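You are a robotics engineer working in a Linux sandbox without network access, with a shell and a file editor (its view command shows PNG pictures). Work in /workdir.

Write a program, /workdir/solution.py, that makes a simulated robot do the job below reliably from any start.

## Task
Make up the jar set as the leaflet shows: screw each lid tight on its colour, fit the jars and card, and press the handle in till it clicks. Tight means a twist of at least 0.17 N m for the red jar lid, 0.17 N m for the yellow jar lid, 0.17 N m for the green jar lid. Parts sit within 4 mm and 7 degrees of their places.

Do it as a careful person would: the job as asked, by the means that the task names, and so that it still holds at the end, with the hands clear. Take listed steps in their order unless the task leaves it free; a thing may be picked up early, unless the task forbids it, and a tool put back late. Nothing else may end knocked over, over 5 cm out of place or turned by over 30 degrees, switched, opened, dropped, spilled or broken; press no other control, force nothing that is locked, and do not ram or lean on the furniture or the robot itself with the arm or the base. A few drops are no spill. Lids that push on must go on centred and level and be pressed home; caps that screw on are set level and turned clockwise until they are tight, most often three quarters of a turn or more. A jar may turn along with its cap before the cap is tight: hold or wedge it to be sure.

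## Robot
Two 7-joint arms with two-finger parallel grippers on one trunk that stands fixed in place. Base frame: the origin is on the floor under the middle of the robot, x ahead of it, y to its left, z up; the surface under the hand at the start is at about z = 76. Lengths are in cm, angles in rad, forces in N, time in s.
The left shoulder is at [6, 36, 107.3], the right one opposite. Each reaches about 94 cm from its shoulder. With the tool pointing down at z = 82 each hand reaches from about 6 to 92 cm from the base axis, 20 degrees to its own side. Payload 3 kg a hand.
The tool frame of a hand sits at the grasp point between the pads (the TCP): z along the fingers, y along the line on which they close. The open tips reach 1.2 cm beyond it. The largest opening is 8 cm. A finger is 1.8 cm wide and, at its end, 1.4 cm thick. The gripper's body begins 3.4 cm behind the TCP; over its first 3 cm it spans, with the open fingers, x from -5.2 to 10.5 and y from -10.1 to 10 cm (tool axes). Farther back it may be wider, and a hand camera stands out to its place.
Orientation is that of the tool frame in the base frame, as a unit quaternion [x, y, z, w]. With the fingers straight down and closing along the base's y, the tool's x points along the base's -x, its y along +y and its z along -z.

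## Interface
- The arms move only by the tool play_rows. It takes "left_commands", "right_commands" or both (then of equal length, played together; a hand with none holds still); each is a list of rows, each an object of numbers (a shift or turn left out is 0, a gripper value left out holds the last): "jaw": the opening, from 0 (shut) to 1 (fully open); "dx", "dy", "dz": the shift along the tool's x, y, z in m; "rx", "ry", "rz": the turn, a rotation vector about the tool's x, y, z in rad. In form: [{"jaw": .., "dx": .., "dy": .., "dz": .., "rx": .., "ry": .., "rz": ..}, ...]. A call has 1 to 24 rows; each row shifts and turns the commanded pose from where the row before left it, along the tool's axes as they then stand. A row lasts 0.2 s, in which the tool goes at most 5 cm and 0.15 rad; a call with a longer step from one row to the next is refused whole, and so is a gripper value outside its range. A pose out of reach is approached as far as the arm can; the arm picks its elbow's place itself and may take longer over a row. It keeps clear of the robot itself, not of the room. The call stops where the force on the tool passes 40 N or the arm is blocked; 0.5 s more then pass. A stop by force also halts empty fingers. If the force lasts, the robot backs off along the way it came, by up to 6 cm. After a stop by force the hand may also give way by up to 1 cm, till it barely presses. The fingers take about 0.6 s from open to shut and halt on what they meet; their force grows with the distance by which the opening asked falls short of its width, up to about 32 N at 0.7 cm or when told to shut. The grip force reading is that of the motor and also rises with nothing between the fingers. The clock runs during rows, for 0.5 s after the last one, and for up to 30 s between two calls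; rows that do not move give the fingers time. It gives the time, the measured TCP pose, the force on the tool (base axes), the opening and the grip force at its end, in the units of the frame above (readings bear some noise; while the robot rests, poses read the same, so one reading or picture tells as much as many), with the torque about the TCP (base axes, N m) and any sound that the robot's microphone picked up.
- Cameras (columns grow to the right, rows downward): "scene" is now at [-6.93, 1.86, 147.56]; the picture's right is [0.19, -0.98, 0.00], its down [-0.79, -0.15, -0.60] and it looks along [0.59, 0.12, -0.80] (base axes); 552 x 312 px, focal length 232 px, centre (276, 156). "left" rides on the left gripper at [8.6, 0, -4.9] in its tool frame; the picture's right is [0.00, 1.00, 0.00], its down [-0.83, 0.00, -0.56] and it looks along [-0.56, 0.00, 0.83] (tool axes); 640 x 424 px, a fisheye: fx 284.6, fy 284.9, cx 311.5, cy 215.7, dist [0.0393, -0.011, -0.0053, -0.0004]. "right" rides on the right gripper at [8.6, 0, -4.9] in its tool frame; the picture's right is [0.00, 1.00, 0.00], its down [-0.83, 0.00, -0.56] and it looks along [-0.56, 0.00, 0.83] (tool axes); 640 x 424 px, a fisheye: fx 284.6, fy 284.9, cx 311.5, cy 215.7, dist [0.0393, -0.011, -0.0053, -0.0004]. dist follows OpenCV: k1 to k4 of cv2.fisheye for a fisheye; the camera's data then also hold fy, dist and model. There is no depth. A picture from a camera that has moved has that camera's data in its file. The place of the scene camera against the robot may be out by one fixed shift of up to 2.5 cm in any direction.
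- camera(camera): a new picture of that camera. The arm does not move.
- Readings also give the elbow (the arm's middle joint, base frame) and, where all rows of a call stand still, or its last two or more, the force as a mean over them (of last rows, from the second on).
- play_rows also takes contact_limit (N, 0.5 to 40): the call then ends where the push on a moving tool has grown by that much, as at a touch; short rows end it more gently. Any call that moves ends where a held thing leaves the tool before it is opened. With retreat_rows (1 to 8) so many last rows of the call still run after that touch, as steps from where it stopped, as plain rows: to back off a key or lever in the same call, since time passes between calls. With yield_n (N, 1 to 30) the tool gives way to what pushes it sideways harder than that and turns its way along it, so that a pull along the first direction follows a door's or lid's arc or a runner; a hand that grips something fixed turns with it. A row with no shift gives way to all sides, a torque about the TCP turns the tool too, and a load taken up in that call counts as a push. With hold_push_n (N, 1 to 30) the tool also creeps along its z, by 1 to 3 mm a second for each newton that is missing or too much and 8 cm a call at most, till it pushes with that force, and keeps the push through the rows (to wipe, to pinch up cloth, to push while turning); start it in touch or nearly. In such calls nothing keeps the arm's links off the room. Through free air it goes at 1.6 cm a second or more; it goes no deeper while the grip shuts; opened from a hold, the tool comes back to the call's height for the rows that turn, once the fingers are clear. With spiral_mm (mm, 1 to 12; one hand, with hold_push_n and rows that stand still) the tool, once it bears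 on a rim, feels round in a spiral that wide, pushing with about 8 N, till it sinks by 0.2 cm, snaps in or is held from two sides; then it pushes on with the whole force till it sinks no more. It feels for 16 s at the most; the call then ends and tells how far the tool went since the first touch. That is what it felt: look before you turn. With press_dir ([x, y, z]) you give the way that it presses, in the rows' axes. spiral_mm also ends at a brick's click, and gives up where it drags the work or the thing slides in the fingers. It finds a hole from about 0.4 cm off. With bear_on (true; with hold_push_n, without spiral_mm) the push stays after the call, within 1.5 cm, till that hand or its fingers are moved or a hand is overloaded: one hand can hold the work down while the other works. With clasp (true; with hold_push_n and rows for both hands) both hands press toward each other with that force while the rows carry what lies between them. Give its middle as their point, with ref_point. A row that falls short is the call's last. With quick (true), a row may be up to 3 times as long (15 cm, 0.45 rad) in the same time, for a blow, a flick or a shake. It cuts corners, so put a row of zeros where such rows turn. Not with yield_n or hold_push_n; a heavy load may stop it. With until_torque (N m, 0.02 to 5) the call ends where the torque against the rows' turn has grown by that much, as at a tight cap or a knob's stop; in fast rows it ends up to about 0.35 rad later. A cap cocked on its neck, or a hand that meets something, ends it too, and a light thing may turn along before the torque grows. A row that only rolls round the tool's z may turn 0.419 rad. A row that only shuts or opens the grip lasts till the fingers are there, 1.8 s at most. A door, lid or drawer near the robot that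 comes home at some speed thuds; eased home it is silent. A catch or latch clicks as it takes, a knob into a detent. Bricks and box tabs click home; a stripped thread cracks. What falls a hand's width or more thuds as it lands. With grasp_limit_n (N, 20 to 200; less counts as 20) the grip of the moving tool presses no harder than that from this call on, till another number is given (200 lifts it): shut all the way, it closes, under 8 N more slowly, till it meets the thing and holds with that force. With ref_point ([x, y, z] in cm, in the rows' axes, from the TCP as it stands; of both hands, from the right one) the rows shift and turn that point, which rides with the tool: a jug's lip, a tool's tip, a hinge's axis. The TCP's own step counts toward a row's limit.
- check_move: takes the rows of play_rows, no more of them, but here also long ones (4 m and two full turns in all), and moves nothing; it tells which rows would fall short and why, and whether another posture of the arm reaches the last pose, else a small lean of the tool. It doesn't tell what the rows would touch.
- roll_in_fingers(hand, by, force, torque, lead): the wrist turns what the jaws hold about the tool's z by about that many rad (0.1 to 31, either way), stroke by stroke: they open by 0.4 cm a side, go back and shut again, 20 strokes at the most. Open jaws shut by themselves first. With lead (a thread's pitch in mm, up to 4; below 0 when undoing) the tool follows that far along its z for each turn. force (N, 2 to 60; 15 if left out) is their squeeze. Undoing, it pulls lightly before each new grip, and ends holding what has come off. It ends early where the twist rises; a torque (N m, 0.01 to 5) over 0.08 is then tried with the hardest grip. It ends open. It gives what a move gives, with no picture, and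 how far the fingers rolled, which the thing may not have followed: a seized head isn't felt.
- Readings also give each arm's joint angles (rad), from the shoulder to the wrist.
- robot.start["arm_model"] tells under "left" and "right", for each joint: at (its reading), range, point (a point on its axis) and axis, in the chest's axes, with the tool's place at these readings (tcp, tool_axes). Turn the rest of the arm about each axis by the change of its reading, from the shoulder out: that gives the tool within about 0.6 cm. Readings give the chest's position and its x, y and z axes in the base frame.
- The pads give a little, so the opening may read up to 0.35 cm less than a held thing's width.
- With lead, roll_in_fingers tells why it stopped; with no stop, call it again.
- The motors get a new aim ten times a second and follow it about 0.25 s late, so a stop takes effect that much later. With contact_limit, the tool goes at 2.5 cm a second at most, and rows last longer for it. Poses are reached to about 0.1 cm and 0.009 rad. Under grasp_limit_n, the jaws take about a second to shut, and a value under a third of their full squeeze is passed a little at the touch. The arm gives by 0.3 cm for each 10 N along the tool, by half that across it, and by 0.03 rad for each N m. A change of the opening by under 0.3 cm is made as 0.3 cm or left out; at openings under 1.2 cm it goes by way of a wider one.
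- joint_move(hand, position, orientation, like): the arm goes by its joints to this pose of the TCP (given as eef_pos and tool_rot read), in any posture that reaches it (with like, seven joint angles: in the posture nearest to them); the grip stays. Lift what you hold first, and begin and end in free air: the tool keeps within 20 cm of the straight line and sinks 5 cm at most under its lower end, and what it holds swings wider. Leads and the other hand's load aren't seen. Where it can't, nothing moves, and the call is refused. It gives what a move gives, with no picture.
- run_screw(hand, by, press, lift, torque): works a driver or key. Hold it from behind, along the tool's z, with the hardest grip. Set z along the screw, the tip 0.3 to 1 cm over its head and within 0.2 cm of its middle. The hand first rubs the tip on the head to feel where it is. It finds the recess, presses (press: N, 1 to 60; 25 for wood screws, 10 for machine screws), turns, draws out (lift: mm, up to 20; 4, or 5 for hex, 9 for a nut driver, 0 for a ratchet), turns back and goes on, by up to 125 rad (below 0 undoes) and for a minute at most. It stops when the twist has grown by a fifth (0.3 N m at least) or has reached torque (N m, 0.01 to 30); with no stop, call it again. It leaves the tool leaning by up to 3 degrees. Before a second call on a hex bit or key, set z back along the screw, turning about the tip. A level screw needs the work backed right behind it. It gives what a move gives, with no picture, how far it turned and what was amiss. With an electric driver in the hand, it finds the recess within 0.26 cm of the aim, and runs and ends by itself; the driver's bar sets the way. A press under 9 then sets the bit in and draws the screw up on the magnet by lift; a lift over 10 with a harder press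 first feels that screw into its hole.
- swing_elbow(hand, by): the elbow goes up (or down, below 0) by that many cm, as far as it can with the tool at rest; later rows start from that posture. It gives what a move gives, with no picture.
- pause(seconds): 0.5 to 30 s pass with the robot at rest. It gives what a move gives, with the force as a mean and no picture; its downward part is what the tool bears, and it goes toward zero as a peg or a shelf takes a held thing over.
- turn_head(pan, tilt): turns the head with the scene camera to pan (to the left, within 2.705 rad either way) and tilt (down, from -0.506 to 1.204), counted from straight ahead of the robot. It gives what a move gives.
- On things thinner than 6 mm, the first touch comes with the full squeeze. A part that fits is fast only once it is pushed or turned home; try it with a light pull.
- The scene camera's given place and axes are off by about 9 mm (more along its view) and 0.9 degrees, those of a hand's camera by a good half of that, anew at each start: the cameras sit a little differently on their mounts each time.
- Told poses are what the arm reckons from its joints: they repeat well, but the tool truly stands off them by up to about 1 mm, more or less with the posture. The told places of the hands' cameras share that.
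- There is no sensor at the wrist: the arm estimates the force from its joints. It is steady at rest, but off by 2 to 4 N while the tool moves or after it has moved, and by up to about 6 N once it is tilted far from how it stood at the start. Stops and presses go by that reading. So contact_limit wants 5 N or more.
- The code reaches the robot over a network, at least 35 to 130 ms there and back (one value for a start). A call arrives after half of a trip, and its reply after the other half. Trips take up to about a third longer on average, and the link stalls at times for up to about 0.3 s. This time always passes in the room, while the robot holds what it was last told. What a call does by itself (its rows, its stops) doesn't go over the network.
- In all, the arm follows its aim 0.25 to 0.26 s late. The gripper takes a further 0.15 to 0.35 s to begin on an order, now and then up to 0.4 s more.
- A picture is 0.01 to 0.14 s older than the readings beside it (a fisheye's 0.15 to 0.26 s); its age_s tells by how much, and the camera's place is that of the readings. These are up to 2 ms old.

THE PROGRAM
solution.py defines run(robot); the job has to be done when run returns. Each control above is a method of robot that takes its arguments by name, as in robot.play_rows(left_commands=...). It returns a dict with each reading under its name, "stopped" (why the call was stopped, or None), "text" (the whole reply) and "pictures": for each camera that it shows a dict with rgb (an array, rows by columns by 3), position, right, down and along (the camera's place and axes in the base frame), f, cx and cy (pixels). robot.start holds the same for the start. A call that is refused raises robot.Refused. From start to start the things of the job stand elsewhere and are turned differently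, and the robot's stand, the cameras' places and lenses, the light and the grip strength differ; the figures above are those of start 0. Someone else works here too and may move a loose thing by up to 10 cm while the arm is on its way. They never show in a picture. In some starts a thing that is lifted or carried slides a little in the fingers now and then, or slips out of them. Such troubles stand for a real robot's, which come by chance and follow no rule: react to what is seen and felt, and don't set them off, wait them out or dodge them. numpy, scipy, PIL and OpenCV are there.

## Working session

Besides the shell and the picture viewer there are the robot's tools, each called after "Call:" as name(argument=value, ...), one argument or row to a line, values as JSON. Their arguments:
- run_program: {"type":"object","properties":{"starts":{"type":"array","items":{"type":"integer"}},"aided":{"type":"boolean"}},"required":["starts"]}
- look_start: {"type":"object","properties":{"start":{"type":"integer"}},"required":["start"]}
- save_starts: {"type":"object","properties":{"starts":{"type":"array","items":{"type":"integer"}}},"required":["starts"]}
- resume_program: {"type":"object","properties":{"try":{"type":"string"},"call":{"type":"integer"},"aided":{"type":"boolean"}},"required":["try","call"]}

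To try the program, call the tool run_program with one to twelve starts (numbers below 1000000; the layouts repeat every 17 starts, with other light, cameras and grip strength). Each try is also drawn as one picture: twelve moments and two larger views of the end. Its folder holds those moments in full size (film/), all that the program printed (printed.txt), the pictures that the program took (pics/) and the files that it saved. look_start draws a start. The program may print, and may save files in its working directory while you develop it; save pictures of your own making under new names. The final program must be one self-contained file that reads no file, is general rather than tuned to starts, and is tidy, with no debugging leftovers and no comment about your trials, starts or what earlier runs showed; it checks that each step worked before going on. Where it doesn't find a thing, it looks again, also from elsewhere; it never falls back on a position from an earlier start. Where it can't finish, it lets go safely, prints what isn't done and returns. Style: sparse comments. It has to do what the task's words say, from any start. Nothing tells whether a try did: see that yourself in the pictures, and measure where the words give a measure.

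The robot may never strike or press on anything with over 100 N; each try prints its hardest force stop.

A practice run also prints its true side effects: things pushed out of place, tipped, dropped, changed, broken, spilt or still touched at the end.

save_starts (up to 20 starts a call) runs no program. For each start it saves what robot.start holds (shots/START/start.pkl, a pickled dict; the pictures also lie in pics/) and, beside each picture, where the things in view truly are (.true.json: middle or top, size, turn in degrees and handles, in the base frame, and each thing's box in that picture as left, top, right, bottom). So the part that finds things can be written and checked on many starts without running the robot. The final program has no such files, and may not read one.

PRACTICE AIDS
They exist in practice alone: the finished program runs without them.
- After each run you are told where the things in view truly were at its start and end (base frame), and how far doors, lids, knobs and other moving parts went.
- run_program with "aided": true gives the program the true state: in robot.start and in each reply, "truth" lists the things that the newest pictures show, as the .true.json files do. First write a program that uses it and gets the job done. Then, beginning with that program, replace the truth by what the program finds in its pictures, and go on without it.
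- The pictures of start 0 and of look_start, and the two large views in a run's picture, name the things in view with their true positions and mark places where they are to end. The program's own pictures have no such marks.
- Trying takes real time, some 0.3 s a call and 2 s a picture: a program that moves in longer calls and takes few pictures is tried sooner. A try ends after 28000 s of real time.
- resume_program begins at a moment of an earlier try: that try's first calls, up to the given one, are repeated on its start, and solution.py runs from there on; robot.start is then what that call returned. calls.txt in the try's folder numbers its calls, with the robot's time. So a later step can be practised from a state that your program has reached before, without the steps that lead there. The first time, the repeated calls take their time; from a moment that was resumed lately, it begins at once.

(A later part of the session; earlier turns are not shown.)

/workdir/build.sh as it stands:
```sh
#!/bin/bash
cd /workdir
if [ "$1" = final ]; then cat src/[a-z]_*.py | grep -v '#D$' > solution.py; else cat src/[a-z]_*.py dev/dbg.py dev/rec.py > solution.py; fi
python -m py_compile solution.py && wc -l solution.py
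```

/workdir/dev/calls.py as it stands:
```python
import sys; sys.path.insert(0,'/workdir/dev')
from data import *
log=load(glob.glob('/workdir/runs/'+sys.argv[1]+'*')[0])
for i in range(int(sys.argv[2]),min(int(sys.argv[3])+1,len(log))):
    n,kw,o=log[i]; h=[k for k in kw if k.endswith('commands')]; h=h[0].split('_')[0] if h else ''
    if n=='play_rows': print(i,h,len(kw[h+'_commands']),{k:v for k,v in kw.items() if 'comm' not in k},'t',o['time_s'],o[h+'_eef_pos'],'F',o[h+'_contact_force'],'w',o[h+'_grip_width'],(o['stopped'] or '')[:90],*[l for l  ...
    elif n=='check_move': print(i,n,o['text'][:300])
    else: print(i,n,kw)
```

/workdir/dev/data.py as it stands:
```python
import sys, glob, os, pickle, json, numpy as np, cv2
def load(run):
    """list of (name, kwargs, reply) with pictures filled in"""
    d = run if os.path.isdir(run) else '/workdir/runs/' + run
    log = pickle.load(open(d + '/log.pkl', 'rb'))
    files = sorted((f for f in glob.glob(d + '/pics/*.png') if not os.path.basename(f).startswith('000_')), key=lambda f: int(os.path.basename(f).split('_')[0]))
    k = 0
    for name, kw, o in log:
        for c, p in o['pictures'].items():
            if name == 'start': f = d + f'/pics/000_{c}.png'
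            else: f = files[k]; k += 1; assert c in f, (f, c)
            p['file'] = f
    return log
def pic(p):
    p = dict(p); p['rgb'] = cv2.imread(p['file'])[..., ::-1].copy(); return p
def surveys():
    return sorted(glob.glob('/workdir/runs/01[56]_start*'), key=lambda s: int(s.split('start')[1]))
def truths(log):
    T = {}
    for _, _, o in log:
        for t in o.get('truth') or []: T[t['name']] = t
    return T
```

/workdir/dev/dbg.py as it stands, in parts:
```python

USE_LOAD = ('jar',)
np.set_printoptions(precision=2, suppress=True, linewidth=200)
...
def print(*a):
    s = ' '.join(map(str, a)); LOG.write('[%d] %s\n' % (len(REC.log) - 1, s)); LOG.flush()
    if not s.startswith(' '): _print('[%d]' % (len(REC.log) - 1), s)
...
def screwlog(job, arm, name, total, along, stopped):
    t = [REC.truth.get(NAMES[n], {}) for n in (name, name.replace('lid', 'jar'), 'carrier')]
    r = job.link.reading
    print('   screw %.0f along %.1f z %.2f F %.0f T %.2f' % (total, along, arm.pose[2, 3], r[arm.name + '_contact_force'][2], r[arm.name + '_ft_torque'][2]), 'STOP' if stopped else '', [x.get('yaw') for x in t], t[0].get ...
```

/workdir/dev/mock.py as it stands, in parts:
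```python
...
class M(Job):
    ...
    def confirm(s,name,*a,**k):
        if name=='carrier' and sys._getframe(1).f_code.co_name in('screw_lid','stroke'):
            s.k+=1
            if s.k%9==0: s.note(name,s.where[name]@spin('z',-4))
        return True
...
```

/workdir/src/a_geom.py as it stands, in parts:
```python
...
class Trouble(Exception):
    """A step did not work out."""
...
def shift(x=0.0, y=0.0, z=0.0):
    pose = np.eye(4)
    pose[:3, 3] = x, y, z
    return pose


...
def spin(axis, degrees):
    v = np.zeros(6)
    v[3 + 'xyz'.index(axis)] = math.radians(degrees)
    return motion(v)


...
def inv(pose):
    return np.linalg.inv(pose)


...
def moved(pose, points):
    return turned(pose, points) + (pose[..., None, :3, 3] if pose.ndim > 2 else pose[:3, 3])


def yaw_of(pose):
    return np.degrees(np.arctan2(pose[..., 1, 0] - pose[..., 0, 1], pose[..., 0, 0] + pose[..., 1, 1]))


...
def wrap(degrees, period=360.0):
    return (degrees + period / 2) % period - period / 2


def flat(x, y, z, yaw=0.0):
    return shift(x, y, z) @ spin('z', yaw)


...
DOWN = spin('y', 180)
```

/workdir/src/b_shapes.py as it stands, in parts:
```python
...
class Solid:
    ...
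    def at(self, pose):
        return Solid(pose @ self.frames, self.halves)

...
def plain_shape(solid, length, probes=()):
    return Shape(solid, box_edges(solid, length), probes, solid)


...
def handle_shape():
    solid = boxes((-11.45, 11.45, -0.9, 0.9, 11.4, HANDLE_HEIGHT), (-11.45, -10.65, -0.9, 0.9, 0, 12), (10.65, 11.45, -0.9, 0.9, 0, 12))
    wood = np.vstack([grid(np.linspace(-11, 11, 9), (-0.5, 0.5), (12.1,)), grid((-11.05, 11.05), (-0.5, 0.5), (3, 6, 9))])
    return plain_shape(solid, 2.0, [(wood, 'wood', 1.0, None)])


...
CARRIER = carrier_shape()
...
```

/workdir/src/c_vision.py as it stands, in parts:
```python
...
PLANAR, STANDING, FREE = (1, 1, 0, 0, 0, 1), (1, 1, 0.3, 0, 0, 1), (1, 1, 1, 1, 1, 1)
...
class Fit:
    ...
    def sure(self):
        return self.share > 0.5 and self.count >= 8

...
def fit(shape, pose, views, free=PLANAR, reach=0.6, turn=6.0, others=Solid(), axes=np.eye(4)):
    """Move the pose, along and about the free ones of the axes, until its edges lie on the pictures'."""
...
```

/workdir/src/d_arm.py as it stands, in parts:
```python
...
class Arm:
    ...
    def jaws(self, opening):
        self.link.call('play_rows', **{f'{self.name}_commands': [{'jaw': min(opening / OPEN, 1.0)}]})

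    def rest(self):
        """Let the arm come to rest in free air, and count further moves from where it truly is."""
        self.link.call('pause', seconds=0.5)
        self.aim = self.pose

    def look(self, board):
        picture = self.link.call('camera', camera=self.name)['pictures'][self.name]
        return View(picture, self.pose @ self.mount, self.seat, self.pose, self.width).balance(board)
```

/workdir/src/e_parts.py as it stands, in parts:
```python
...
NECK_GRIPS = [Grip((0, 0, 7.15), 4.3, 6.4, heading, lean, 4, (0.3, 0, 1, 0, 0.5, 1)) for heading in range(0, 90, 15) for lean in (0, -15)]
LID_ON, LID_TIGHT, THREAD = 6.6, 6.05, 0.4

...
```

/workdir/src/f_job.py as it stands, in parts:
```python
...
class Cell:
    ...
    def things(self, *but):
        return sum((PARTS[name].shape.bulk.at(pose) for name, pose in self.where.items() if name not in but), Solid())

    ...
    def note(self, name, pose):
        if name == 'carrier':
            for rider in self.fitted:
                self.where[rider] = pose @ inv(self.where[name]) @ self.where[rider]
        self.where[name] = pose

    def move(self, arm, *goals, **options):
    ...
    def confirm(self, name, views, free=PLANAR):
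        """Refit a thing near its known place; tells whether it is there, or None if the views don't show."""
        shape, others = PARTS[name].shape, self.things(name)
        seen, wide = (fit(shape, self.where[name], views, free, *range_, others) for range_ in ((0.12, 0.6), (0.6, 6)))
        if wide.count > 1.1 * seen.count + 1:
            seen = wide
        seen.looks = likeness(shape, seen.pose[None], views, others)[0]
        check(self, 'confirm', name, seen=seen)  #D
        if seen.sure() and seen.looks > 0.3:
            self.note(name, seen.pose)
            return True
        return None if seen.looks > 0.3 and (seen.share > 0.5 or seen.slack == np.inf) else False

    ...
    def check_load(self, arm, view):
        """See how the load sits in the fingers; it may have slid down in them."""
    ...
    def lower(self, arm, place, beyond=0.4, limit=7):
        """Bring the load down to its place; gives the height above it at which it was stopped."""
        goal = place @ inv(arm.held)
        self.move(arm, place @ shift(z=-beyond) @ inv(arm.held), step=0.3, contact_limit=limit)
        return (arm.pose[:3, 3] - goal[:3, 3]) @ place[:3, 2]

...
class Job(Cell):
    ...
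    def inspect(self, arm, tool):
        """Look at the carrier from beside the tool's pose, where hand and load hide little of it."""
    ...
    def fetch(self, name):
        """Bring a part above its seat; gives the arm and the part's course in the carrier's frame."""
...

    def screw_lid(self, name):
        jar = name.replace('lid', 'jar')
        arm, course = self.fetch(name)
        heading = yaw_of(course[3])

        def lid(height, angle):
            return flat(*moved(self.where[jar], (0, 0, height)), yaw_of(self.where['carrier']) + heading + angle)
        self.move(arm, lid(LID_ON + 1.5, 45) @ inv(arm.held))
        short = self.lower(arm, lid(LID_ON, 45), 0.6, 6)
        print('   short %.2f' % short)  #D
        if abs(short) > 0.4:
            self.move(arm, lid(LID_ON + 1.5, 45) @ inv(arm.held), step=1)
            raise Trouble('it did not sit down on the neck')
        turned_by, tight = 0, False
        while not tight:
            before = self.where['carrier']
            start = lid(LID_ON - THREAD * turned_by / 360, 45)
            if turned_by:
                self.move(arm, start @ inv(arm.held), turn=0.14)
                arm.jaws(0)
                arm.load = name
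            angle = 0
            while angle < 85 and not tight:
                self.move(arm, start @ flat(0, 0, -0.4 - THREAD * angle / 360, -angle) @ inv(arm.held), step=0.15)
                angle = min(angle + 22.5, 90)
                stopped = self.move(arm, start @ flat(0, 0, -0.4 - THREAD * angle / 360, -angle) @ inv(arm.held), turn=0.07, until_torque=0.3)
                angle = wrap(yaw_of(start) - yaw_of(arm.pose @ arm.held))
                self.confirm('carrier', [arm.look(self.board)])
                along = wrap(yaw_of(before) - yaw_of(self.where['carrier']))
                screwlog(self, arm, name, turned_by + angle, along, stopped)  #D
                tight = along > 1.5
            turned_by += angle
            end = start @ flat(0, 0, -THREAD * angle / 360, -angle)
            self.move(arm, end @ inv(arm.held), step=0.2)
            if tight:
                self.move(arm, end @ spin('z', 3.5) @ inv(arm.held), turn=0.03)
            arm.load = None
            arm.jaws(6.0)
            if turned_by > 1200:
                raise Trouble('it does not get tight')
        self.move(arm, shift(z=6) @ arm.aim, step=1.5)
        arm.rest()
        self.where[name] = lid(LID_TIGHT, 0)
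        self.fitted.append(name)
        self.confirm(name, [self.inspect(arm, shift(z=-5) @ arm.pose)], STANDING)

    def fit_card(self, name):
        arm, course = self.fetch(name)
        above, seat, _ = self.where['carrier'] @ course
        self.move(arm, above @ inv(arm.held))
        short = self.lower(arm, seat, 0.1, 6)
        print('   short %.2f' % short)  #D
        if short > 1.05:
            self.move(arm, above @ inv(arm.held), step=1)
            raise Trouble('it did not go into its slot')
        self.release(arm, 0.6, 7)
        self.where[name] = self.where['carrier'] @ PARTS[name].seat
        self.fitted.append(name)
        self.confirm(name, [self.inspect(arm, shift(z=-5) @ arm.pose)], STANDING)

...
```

```bash
cd /workdir; python dev/calls.py 021 349 372 | grep -v camera | cut -c1-120;  python dev/calls.py 021 427 434 | grep -v camera | cut -c1-220; grep -E '^\[(507|510|513|516)\]' runs/021_start7/debug.txt | cut -c1-150; python dev/show.py 021 2 0.8 483 491 507 510
```

```text
349 left 1 {} t 466.3 [56.18, 20.5, 87.42] F [-0.1, 0.3, 1.4] w 4.91 
350 left 7 {'contact_limit': 6} t 468.3 [56.19, 20.42, 85.83] F [1.0, 1.2, 1.6] w 4.91 stopped in row 7 (left hand): the
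351 left 3 {} t 469.6 [56.21, 20.46, 85.82] F [1.0, -0.9, 8.1] w 4.91 
352 left 6 {'until_torque': 0.3} t 471.4 [56.22, 20.5, 85.8] F [-1.1, 0.9, 8.7] w 4.91 
354 left 1 {} t 472.4 [56.22, 20.5, 85.8] F [-0.8, 0.4, 9.0] w 4.91 
355 left 6 {'until_torque': 0.3} t 475.0 [56.21, 20.49, 85.78] F [-0.4, 1.2, 7.6] w 4.91 
357 left 1 {} t 475.9 [56.21, 20.49, 85.78] F [-0.3, 0.9, 7.6] w 4.91 
358 left 6 {'until_torque': 0.3} t 478.5 [56.22, 20.5, 85.75] F [0.3, 2.5, 8.0] w 4.91 
360 left 1 {} t 479.4 [56.22, 20.5, 85.75] F [-0.1, 2.4, 8.3] w 4.91 
361 left 6 {'until_torque': 0.3} t 481.2 [56.23, 20.47, 85.73] F [-0.8, -1.9, 7.2] w 4.91 
363 left 3 {} t 482.6 [56.16, 20.52, 85.8] F [0.7, -0.4, 0.4] w 4.91 
364 left 1 {} t 483.9 [56.15, 20.52, 85.92] F [-0.2, 0.7, 1.8] w 6.01 
365 left 12 {} t 486.8 [56.14, 20.54, 85.92] F [0.5, 1.3, -0.1] w 6.01 
366 left 1 {} t 488.6 [56.14, 20.53, 85.91] F [0.4, 1.3, 0.0] w 4.95 
367 left 3 {} t 489.7 [56.15, 20.56, 85.9] F [-2.3, 1.6, 10.2] w 4.95 
368 left 6 {'until_torque': 0.3} t 491.5 [56.2, 20.57, 85.88] F [0.3, 2.7, 11.0] w 4.95 
370 left 1 {} t 492.5 [56.2, 20.56, 85.88] F [-0.1, 2.8, 11.4] w 4.95 
371 left 6 {'until_torque': 0.3} t 494.2 [56.23, 20.58, 85.86] F [-0.4, 1.0, 11.5] w 4.95 
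427 left 3 {} t 557.4 [56.13, 20.53, 85.96] F [-0.1, 1.8, 0.9] w 4.91 
428 left 1 {} t 559.1 [56.11, 20.5, 85.86] F [-0.5, 1.8, 0.3] w 6.04 
429 left 11 {} t 561.9 [56.14, 20.59, 85.93] F [-1.4, 2.2, 1.4] w 6.04 
430 left 1 {} t 563.6 [56.13, 20.55, 85.93] F [-1.2, 1.7, 1.5] w 4.88 
431 left 3 {} t 564.8 [56.13, 20.53, 85.9] F [-4.5, 1.5, 11.6] w 4.88 
432 left 6 {'until_torque': 0.3} t 565.9 [56.15, 20.51, 85.91] F [-1.6, 0.6, 1.9] w 4.88 stopped in row 3 (left hand): the torque grew by the amount asked; the commanded pose is n
434 left 6 {} t 567.9 [56.15, 20.49, 85.88] F [-7.5, -1.4, 24.6] w 4.88 
[507]    confirm carrier was (-0.12 0.01 0.00 0.0 0.0) fit (-0.03 -0.11 0.00 -0.1 0.0) sh 0.65 n 46 lk 0.91
[507]    load handle was (-0.05 0.04 -0.11 0.2 0.3) fit (-0.05 0.03 -0.20 0.1 0.4) sh 1.00 n 6 lk 0.00
[510]    load handle was (-0.03 -0.00 -0.11 0.1 0.1) fit (0.02 0.01 -0.21 0.1 0.2) sh 1.00 n 7 lk 0.00
[510]    confirm carrier was (-0.03 -0.11 0.00 -0.1 0.0) fit (-0.03 -0.11 0.00 -0.1 0.0) sh 0.00 n 0 lk 0.00
[510] handle: the carrier was not where it had been seen
[513]    confirm carrier was (-0.03 -0.11 0.00 -0.1 0.0) fit (0.02 -0.15 0.00 -0.0 0.0) sh 0.72 n 51 lk 0.90
[513]    load handle was (0.09 -0.09 -0.12 -0.3 0.4) fit (0.07 -0.05 -0.18 -0.3 0.4) sh 1.00 n 6 lk 0.00
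[516]    load handle was (-0.02 0.05 -0.09 0.1 0.4) fit (-0.01 0.08 -0.17 0.1 0.5) sh 1.00 n 6 lk 0.00
[516]    confirm carrier was (0.02 -0.15 0.00 -0.0 0.0) fit (0.02 -0.15 0.00 -0.0 0.0) sh 0.00 n 0 lk 0.00
[516] handle: the carrier was not where it had been seen
```

View /workdir/tmp/a.png

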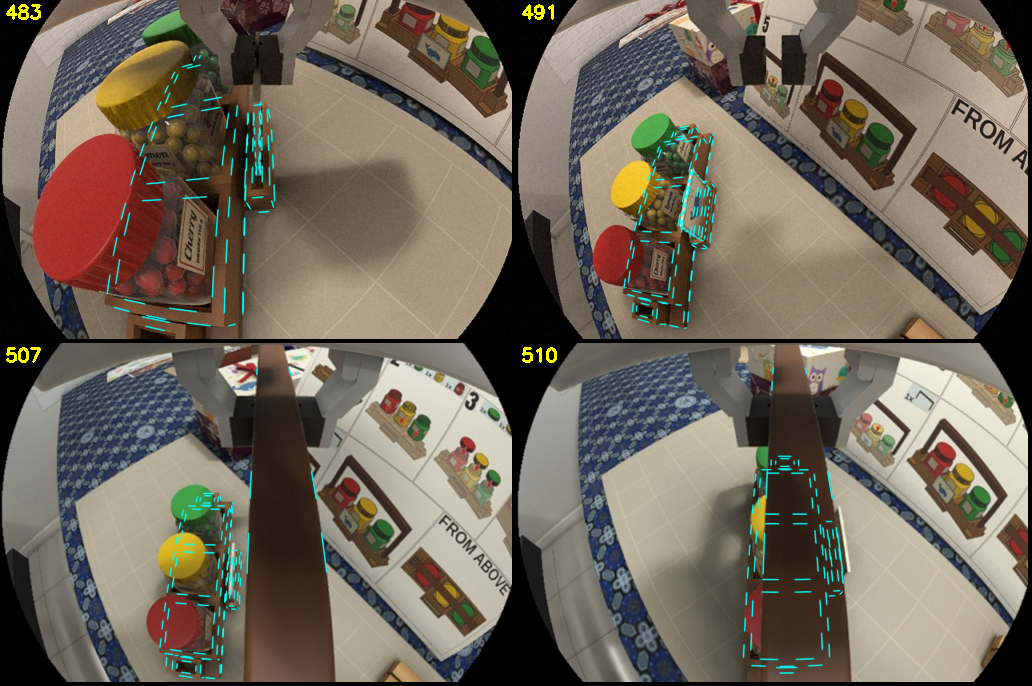

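```bash
cd /workdir; python - <<'E'
s=open('src/b_shapes.py').read()
s=s.replace("return plain_shape(solid, 2.0, [(wood, 'wood', 1.0, None)])","return plain_shape(solid, 1.1, [(wood, 'wood', 1.0, None)])")
open('src/b_shapes.py','w').write(s)

s=open('src/f_job.py').read()
s=s.replace("return None if seen.looks > 0.3 and (seen.share > 0.5 or seen.slack == np.inf) else False","return None if seen.slack == np.inf or seen.looks > 0.3 and seen.share > 0.5 else False")
a=s.index("    def screw_lid("); b=s.index("    def fit_card(")
s=s[:a]+'''    def screw_lid(self, name):
        jar = name.replace('lid', 'jar')
        arm, course = self.fetch(name)

        def on_neck(height):
            return flat(*moved(self.where[jar], (0, 0, height)), yaw_of(self.where['carrier'] @ course[0]))
        self.move(arm, on_neck(LID_ON + 1.2) @ inv(arm.held))
        arm.rest()
        short = self.lower(arm, on_neck(LID_ON), 0.6, 6)
        print('   short %.2f' % short)  #D
        if short > 0.35:
            self.check_load(arm, arm.look(self.board))
            short = self.where[name][2, 3] - on_neck(LID_ON)[2, 3]
        if abs(short) > 0.35:
            self.move(arm, on_neck(LID_ON + 1.5) @ inv(arm.held), step=1)
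            raise Trouble('it did not sit down on the neck')
        total, tight = 0, False
        while not tight:
            if total > 1100:
                raise Trouble('it does not get tight')
            if total:
                arm.rest()
                arm.held = inv(arm.grip.pose)
                self.move(arm, on_neck(max(LID_ON - THREAD * total / 360, LID_TIGHT)) @ arm.grip.pose)
                arm.jaws(0)
            arm.load = None
            angle, tight = self.stroke(arm, jar, 90 if total < 250 else 30, total)
            total += angle
            arm.jaws(6)
        self.move(arm, shift(z=6) @ arm.aim, step=1.5)
        self.where[name] = on_neck(LID_TIGHT)
        self.fitted.append(name)
        self.confirm(name, [self.inspect(arm, shift(z=-5) @ arm.aim)], STANDING)

    def stroke(self, arm, jar, stride, total):
        """Turn a gripped lid by up to a quarter under a light press; gives the angle and whether it is tight.

        A tight lid takes the carrier along, which needs about twice the twist that is asked for.
        """
        start, before = arm.aim, self.where['carrier']
        axis = (start @ arm.held)[:3, 3]

        def tool(angle, press):
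            return shift(*axis) @ flat(0, 0, -press - THREAD * angle / 360, -angle) @ shift(*-axis) @ start
        angle, stalls, tight = 0, 0, False
        while angle < 85 and not tight:
            goal = min(angle + stride, 90)
            stopped = self.move(arm, tool(angle, PRESS), tool(goal, PRESS), step=0.15, turn=0.07, until_torque=0.3)
            gain = wrap(yaw_of(start @ DOWN) - yaw_of(arm.pose @ DOWN)) - angle
            angle, stalls = angle + gain, stalls + 1 if stopped and gain < 6 else 0
            self.follow_carrier(arm.look(self.board), axis, gain)
            along = wrap(yaw_of(before) - yaw_of(self.where['carrier']))
            screwlog(self, arm, jar.replace('jar', 'lid'), total + angle, along, stopped)  #D
            tight = along > 2.5 or stalls > 5
        self.move(arm, tool(angle, 0), tool(angle - 3.5 * tight, 0), step=0.2, turn=0.03)
        return angle, tight

    def follow_carrier(self, view, axis, most):
        """Refit the carrier, which may have turned clockwise about the axis by up to so many degrees."""
        if self.confirm('carrier', [view]) is False:
            pose, riders = self.where['carrier'], self.things('carrier')
            turns = [shift(*axis) @ spin('z', -angle) @ shift(*-axis) for angle in np.arange(0, most + 4, 4)]
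            seen = max((fit(CARRIER, turn @ pose, [view], PLANAR, 0.4, 3, riders.at(turn)) for turn in turns),
                       key=lambda seen: seen.count * seen.share)
            if seen.sure():
                self.note('carrier', seen.pose)

'''+s[b:]
open('src/f_job.py','w').write(s)
s=open('src/e_parts.py').read()
s=s.replace("LID_ON, LID_TIGHT, THREAD = 6.6, 6.05, 0.4","LID_ON, LID_TIGHT, THREAD, PRESS = 6.6, 6.05, 0.4, 0.45")
open('src/e_parts.py','w').write(s)
s=open('dev/dbg.py').read()
s=s.replace("USE_LOAD = ('jar',)","USE_LOAD = ('jar', 'lid', 'ard', 'dle')")
open('dev/dbg.py','w').write(s)
s=open('dev/mock.py').read()
s=s.replace("in('screw_lid','stroke')","=='follow_carrier'")
open('dev/mock.py','w').write(s)
E
./build.sh; python dev/mock.py 0 | cut -c1-400
```

```text
1445 solution.py
0 1s 245 calls red jar L 0.8 g0 -52 -21; yellow jar L 0.8 g0 28 -15; green jar L 0.9 g0 31 -9; red lid R 1.3 g0 64 44; yellow lid L 1.0 g0 50 26; green lid R 1.0 g0 49 44; card L 0.7 g0 -3 -23; handle R 1.2 g0 -59 -9
```

Call:
run_program(
  starts=[0,1,5,14],
  aided=true,
)

```text
start 0: the program ran to its end; ended at 996 s after 613 calls; force stops 0; side effects: none; picture: runs/022_start0/film.png
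truly, at the start (base frame, cm): wooden jar carrier middle [53.3, 7.9, 78.4], turned -90.0 degrees; red sweet jar middle [52.3, 28.0, 80.5], turned -107.0 degrees; yellow sweet jar middle [42.7, 1.1, 80.5], turned 119.0 degrees; green sweet jar middle [36.5, 39.6, 80.5], turned -97.0 degrees; whale card middle [59.8, -13.1, 79.7], turned -90.0 degrees; red jar lid middle [52.0, -12.6, 77.7], turned 91.0 degrees; yellow jar lid middle [41.6, 9.5, 77.7], turned 118.0 degrees; green jar lid middle [34.5, -5.5, 77.4], turned 179.0 degrees; carrying handle middle [51.3, -24.6, 83.8], turned 0.0 degrees; gift with a red bow middle [76.0, 35.7, 85.9], turned -89.0 degrees; handle holder middle [51.3, -24.6, 77.9], turned 0.0 degrees; slotted block middle [59.8, -13.1, 77.7], turned -90.0 degrees; beige work board middle [50.3, 7.9, 76.4], turned -90.0 degrees; leaflet middle [76.5, -0.9, 89.3], turned -89.0 degrees; maroon gift middle [76.1, 35.9, 79.2], turned -91.0 degrees
truly, at the end (base frame, cm): wooden jar carrier middle [54.1, 7.3, 78.4], turned -121.0 degrees; red sweet jar middle [58.3, 12.5, 81.3], turned 148.0 degrees; yellow sweet jar middle [54.9, 6.9, 81.3], turned 64.0 degrees; green sweet jar middle [51.5, 1.2, 81.3], turned 147.0 degrees; whale card middle [50.9, 9.2, 80.0], turned -121.0 degrees; red jar lid middle [58.3, 12.5, 84.7], turned 91.0 degrees; yellow jar lid middle [54.9, 6.9, 84.5], turned -14.0 degrees; green jar lid middle [51.5, 1.2, 84.5], turned 60.0 degrees; carrying handle middle [51.2, -24.7, 83.8], turned 0.0 degrees; handle holder middle [51.3, -24.7, 77.9], turned 0.0 degrees
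truly, parts that move: upper blank right front tab turns from 90 (shut) to 0 (open) degrees: -0 at the start, -0 to -0 on the way, -0 at the end
[45] red jar: it was not where it had been seen
[132] red lid: it did not sit down on the neck
[385] card: it did not go into its slot
[394] card: it did not go into its slot
[412] card: the fingers closed to 0.0 cm
[510] handle: the carrier is not in sight
[523] handle: the carrier is not in sight
[556] handle: the carrier is not in sight
[569] handle: the carrier is not in sight
[602] handle: the carrier is not in sight
[602] Not done: the handle and what follows it.

start 1: the program ran to its end; ended at 549 s after 332 calls; force stops 0; side effects: none; picture: runs/022_start1/film.png
truly, at the start (base frame, cm): wooden jar carrier middle [67.8, 21.8, 78.4], turned -179.0 degrees; red sweet jar middle [80.7, 44.9, 80.5], turned 110.0 degrees; yellow sweet jar middle [72.0, 4.4, 80.5], turned 155.0 degrees; green sweet jar middle [82.1, 34.8, 80.5], turned -31.0 degrees; whale card middle [80.0, -10.0, 79.7], turned -90.0 degrees; red jar lid middle [55.1, -13.2, 77.5], turned 148.0 degrees; yellow jar lid middle [58.2, -1.1, 77.7], turned -179.0 degrees; green jar lid middle [54.5, 10.2, 77.4], turned -57.0 degrees; carrying handle middle [71.5, -21.5, 83.8], turned 0.0 degrees; handle holder middle [71.5, -21.5, 77.9], turned 0.0 degrees; slotted block middle [80.0, -10.0, 77.7], turned -90.0 degrees; beige work board middle [70.5, 11.0, 76.4], turned -90.0 degrees
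truly, at the end (base frame, cm): wooden jar carrier middle [69.1, 25.4, 78.4], turned 103.0 degrees; red sweet jar middle [69.7, 18.8, 81.3], turned 10.0 degrees; yellow sweet jar middle [68.2, 25.2, 81.3], turned 103.0 degrees; green sweet jar middle [66.6, 31.6, 81.3], turned -79.0 degrees; whale card middle [80.0, -10.1, 79.7], turned -90.0 degrees; red jar lid middle [69.7, 18.8, 84.5], turned 42.0 degrees; yellow jar lid middle [68.2, 25.2, 84.5], turned 100.0 degrees; green jar lid middle [66.6, 31.6, 84.5], turned -151.0 degrees; carrying handle middle [71.5, -21.6, 83.8], turned 0.0 degrees
truly, parts that move: upper blank right front tab turns from 90 (shut) to 0 (open) degrees: -0 at the start, -0 to -0 on the way, -0 at the end; upper blank right wall turns from 90 (shut) to 0 (open) degrees: 0 at the start, 0 to 0 on the way, 0 at the end; upper blank front wall turns from 90 (shut) to 0 (open) degrees: 0 at the start, 0 to 0 on the way, 0 at the end; tape roll turns from 0 (shut) to 360 (open) degrees: -0 at the start, -0 to -0 on the way, -0 at the end; lower blank right front tab turns from 90 (shut) to 0 (open) degrees: -0 at the start, -0 to -0 on the way, -0 at the end
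[330] card: no place for the carrier suits the card
[330] card: no place for the carrier suits the card
[330] card: no place for the carrier suits the card
[330] card: no place for the carrier suits the card
[330] card: no place for the carrier suits the card
[330] Not done: the card and what follows it.

start 5: the program ran to its end; ended at 629 s after 412 calls; force stops 0; side effects: none; picture: runs/022_start5/film.png
truly, at the start (base frame, cm): wooden jar carrier middle [69.9, 17.0, 78.4], turned -5.0 degrees; red sweet jar middle [60.8, 58.9, 78.5], turned -156.0 degrees; yellow sweet jar middle [62.8, 29.3, 80.5], turned 36.0 degrees; green sweet jar middle [76.9, 34.2, 80.5], turned -138.0 degrees; whale card middle [80.0, -5.0, 79.7], turned -90.0 degrees; red jar lid middle [60.0, 5.4, 77.7], turned 175.0 degrees; yellow jar lid middle [68.9, 0.0, 77.7], turned 36.0 degrees; green jar lid middle [54.5, -8.4, 77.4], turned 35.0 degrees; carrying handle middle [71.5, -16.5, 83.8], turned 0.0 degrees; handle holder middle [71.5, -16.5, 77.9], turned 0.0 degrees; slotted block middle [80.0, -5.0, 77.7], turned -90.0 degrees; beige work board middle [70.5, 16.0, 76.4], turned -90.0 degrees
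truly, at the end (base frame, cm): wooden jar carrier middle [67.6, 13.8, 78.4], turned -54.0 degrees; red sweet jar middle [64.5, 19.7, 81.3], turned 123.0 degrees; yellow sweet jar middle [68.4, 14.3, 81.3], turned 33.0 degrees; green sweet jar middle [72.3, 9.0, 81.3], turned 126.0 degrees; whale card middle [80.0, -5.0, 79.7], turned -90.0 degrees; red jar lid middle [64.5, 19.7, 84.5], turned 48.0 degrees; yellow jar lid middle [68.4, 14.3, 84.5], turned -102.0 degrees; green jar lid middle [60.6, 1.0, 77.7], turned -175.0 degrees; carrying handle middle [71.5, -16.5, 83.8], turned 0.0 degrees
truly, parts that move: upper blank right front tab turns from 90 (shut) to 0 (open) degrees: -0 at the start, -0 to -0 on the way, -0 at the end; lower blank right front tab turns from 90 (shut) to 0 (open) degrees: -0 at the start, -0 to -0 on the way, -0 at the end
[85] yellow jar: the carrier was not where it had been seen
[215] yellow lid: it did not sit down on the neck
[226] yellow lid: it did not sit down on the neck
[326] green lid: it did not sit down on the neck
[337] green lid: it did not sit down on the neck
[364] green lid: it did not sit down on the neck
[375] green lid: it did not sit down on the neck
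[402] green lid: it did not sit down on the neck
[402] Not done: the green lid and what follows it.

start 14: the program ran to its end; ended at 541 s after 354 calls; force stops 0; side effects: none; picture: runs/022_start14/film.png
truly, at the start (base frame, cm): wooden jar carrier middle [45.7, 18.9, 78.4], turned 89.0 degrees; red sweet jar middle [63.9, 32.6, 80.5], turned 160.0 degrees; yellow sweet jar middle [66.6, 22.4, 80.5], turned 116.0 degrees; green sweet jar middle [67.8, 48.8, 80.5], turned -69.0 degrees; whale card middle [70.0, -5.0, 79.7], turned -90.0 degrees; red jar lid middle [59.6, 11.7, 77.7], turned 18.0 degrees; yellow jar lid middle [56.5, 4.2, 77.7], turned -80.0 degrees; green jar lid middle [53.0, -6.0, 77.7], turned -118.0 degrees; carrying handle middle [61.5, -16.5, 83.8], turned 0.0 degrees; handle holder middle [61.5, -16.5, 77.9], turned 0.0 degrees; gift with a red bow middle [86.0, 45.7, 85.9], turned -89.0 degrees; beige work board middle [60.5, 16.0, 76.4], turned -90.0 degrees; slotted block middle [70.0, -5.0, 77.7], turned -90.0 degrees; leaflet middle [88.0, 12.4, 89.3], turned -91.0 degrees; maroon gift middle [86.1, 45.9, 79.2], turned -91.0 degrees
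truly, at the end (base frame, cm): wooden jar carrier middle [59.3, 27.9, 78.4], turned 37.0 degrees; red sweet jar middle [53.5, 24.6, 81.3], turned 124.0 degrees; yellow sweet jar middle [58.8, 28.6, 81.3], turned 37.0 degrees; green sweet jar middle [64.0, 32.7, 81.3], turned 128.0 degrees; whale card middle [70.0, -5.0, 79.7], turned -90.0 degrees; red jar lid middle [53.5, 24.6, 84.5], turned -85.0 degrees; yellow jar lid middle [50.6, 37.1, 77.7], turned 90.0 degrees; green jar lid middle [53.0, -6.0, 77.7], turned -118.0 degrees; carrying handle middle [61.5, -16.5, 83.8], turned 0.0 degrees
truly, parts that move: upper blank right front tab turns from 90 (shut) to 0 (open) degrees: -0 at the start, -0 to -0 on the way, -0 at the end
[76] yellow jar: it slipped from the fingers
[95] yellow jar: it slipped from the fingers
[169] red lid: it did not sit down on the neck
[268] yellow lid: it did not sit down on the neck
[279] yellow lid: it did not sit down on the neck
[306] yellow lid: it did not sit down on the neck
[317] yellow lid: it did not sit down on the neck
[344] yellow lid: it did not sit down on the neck
[344] Not done: the yellow lid and what follows it.
```

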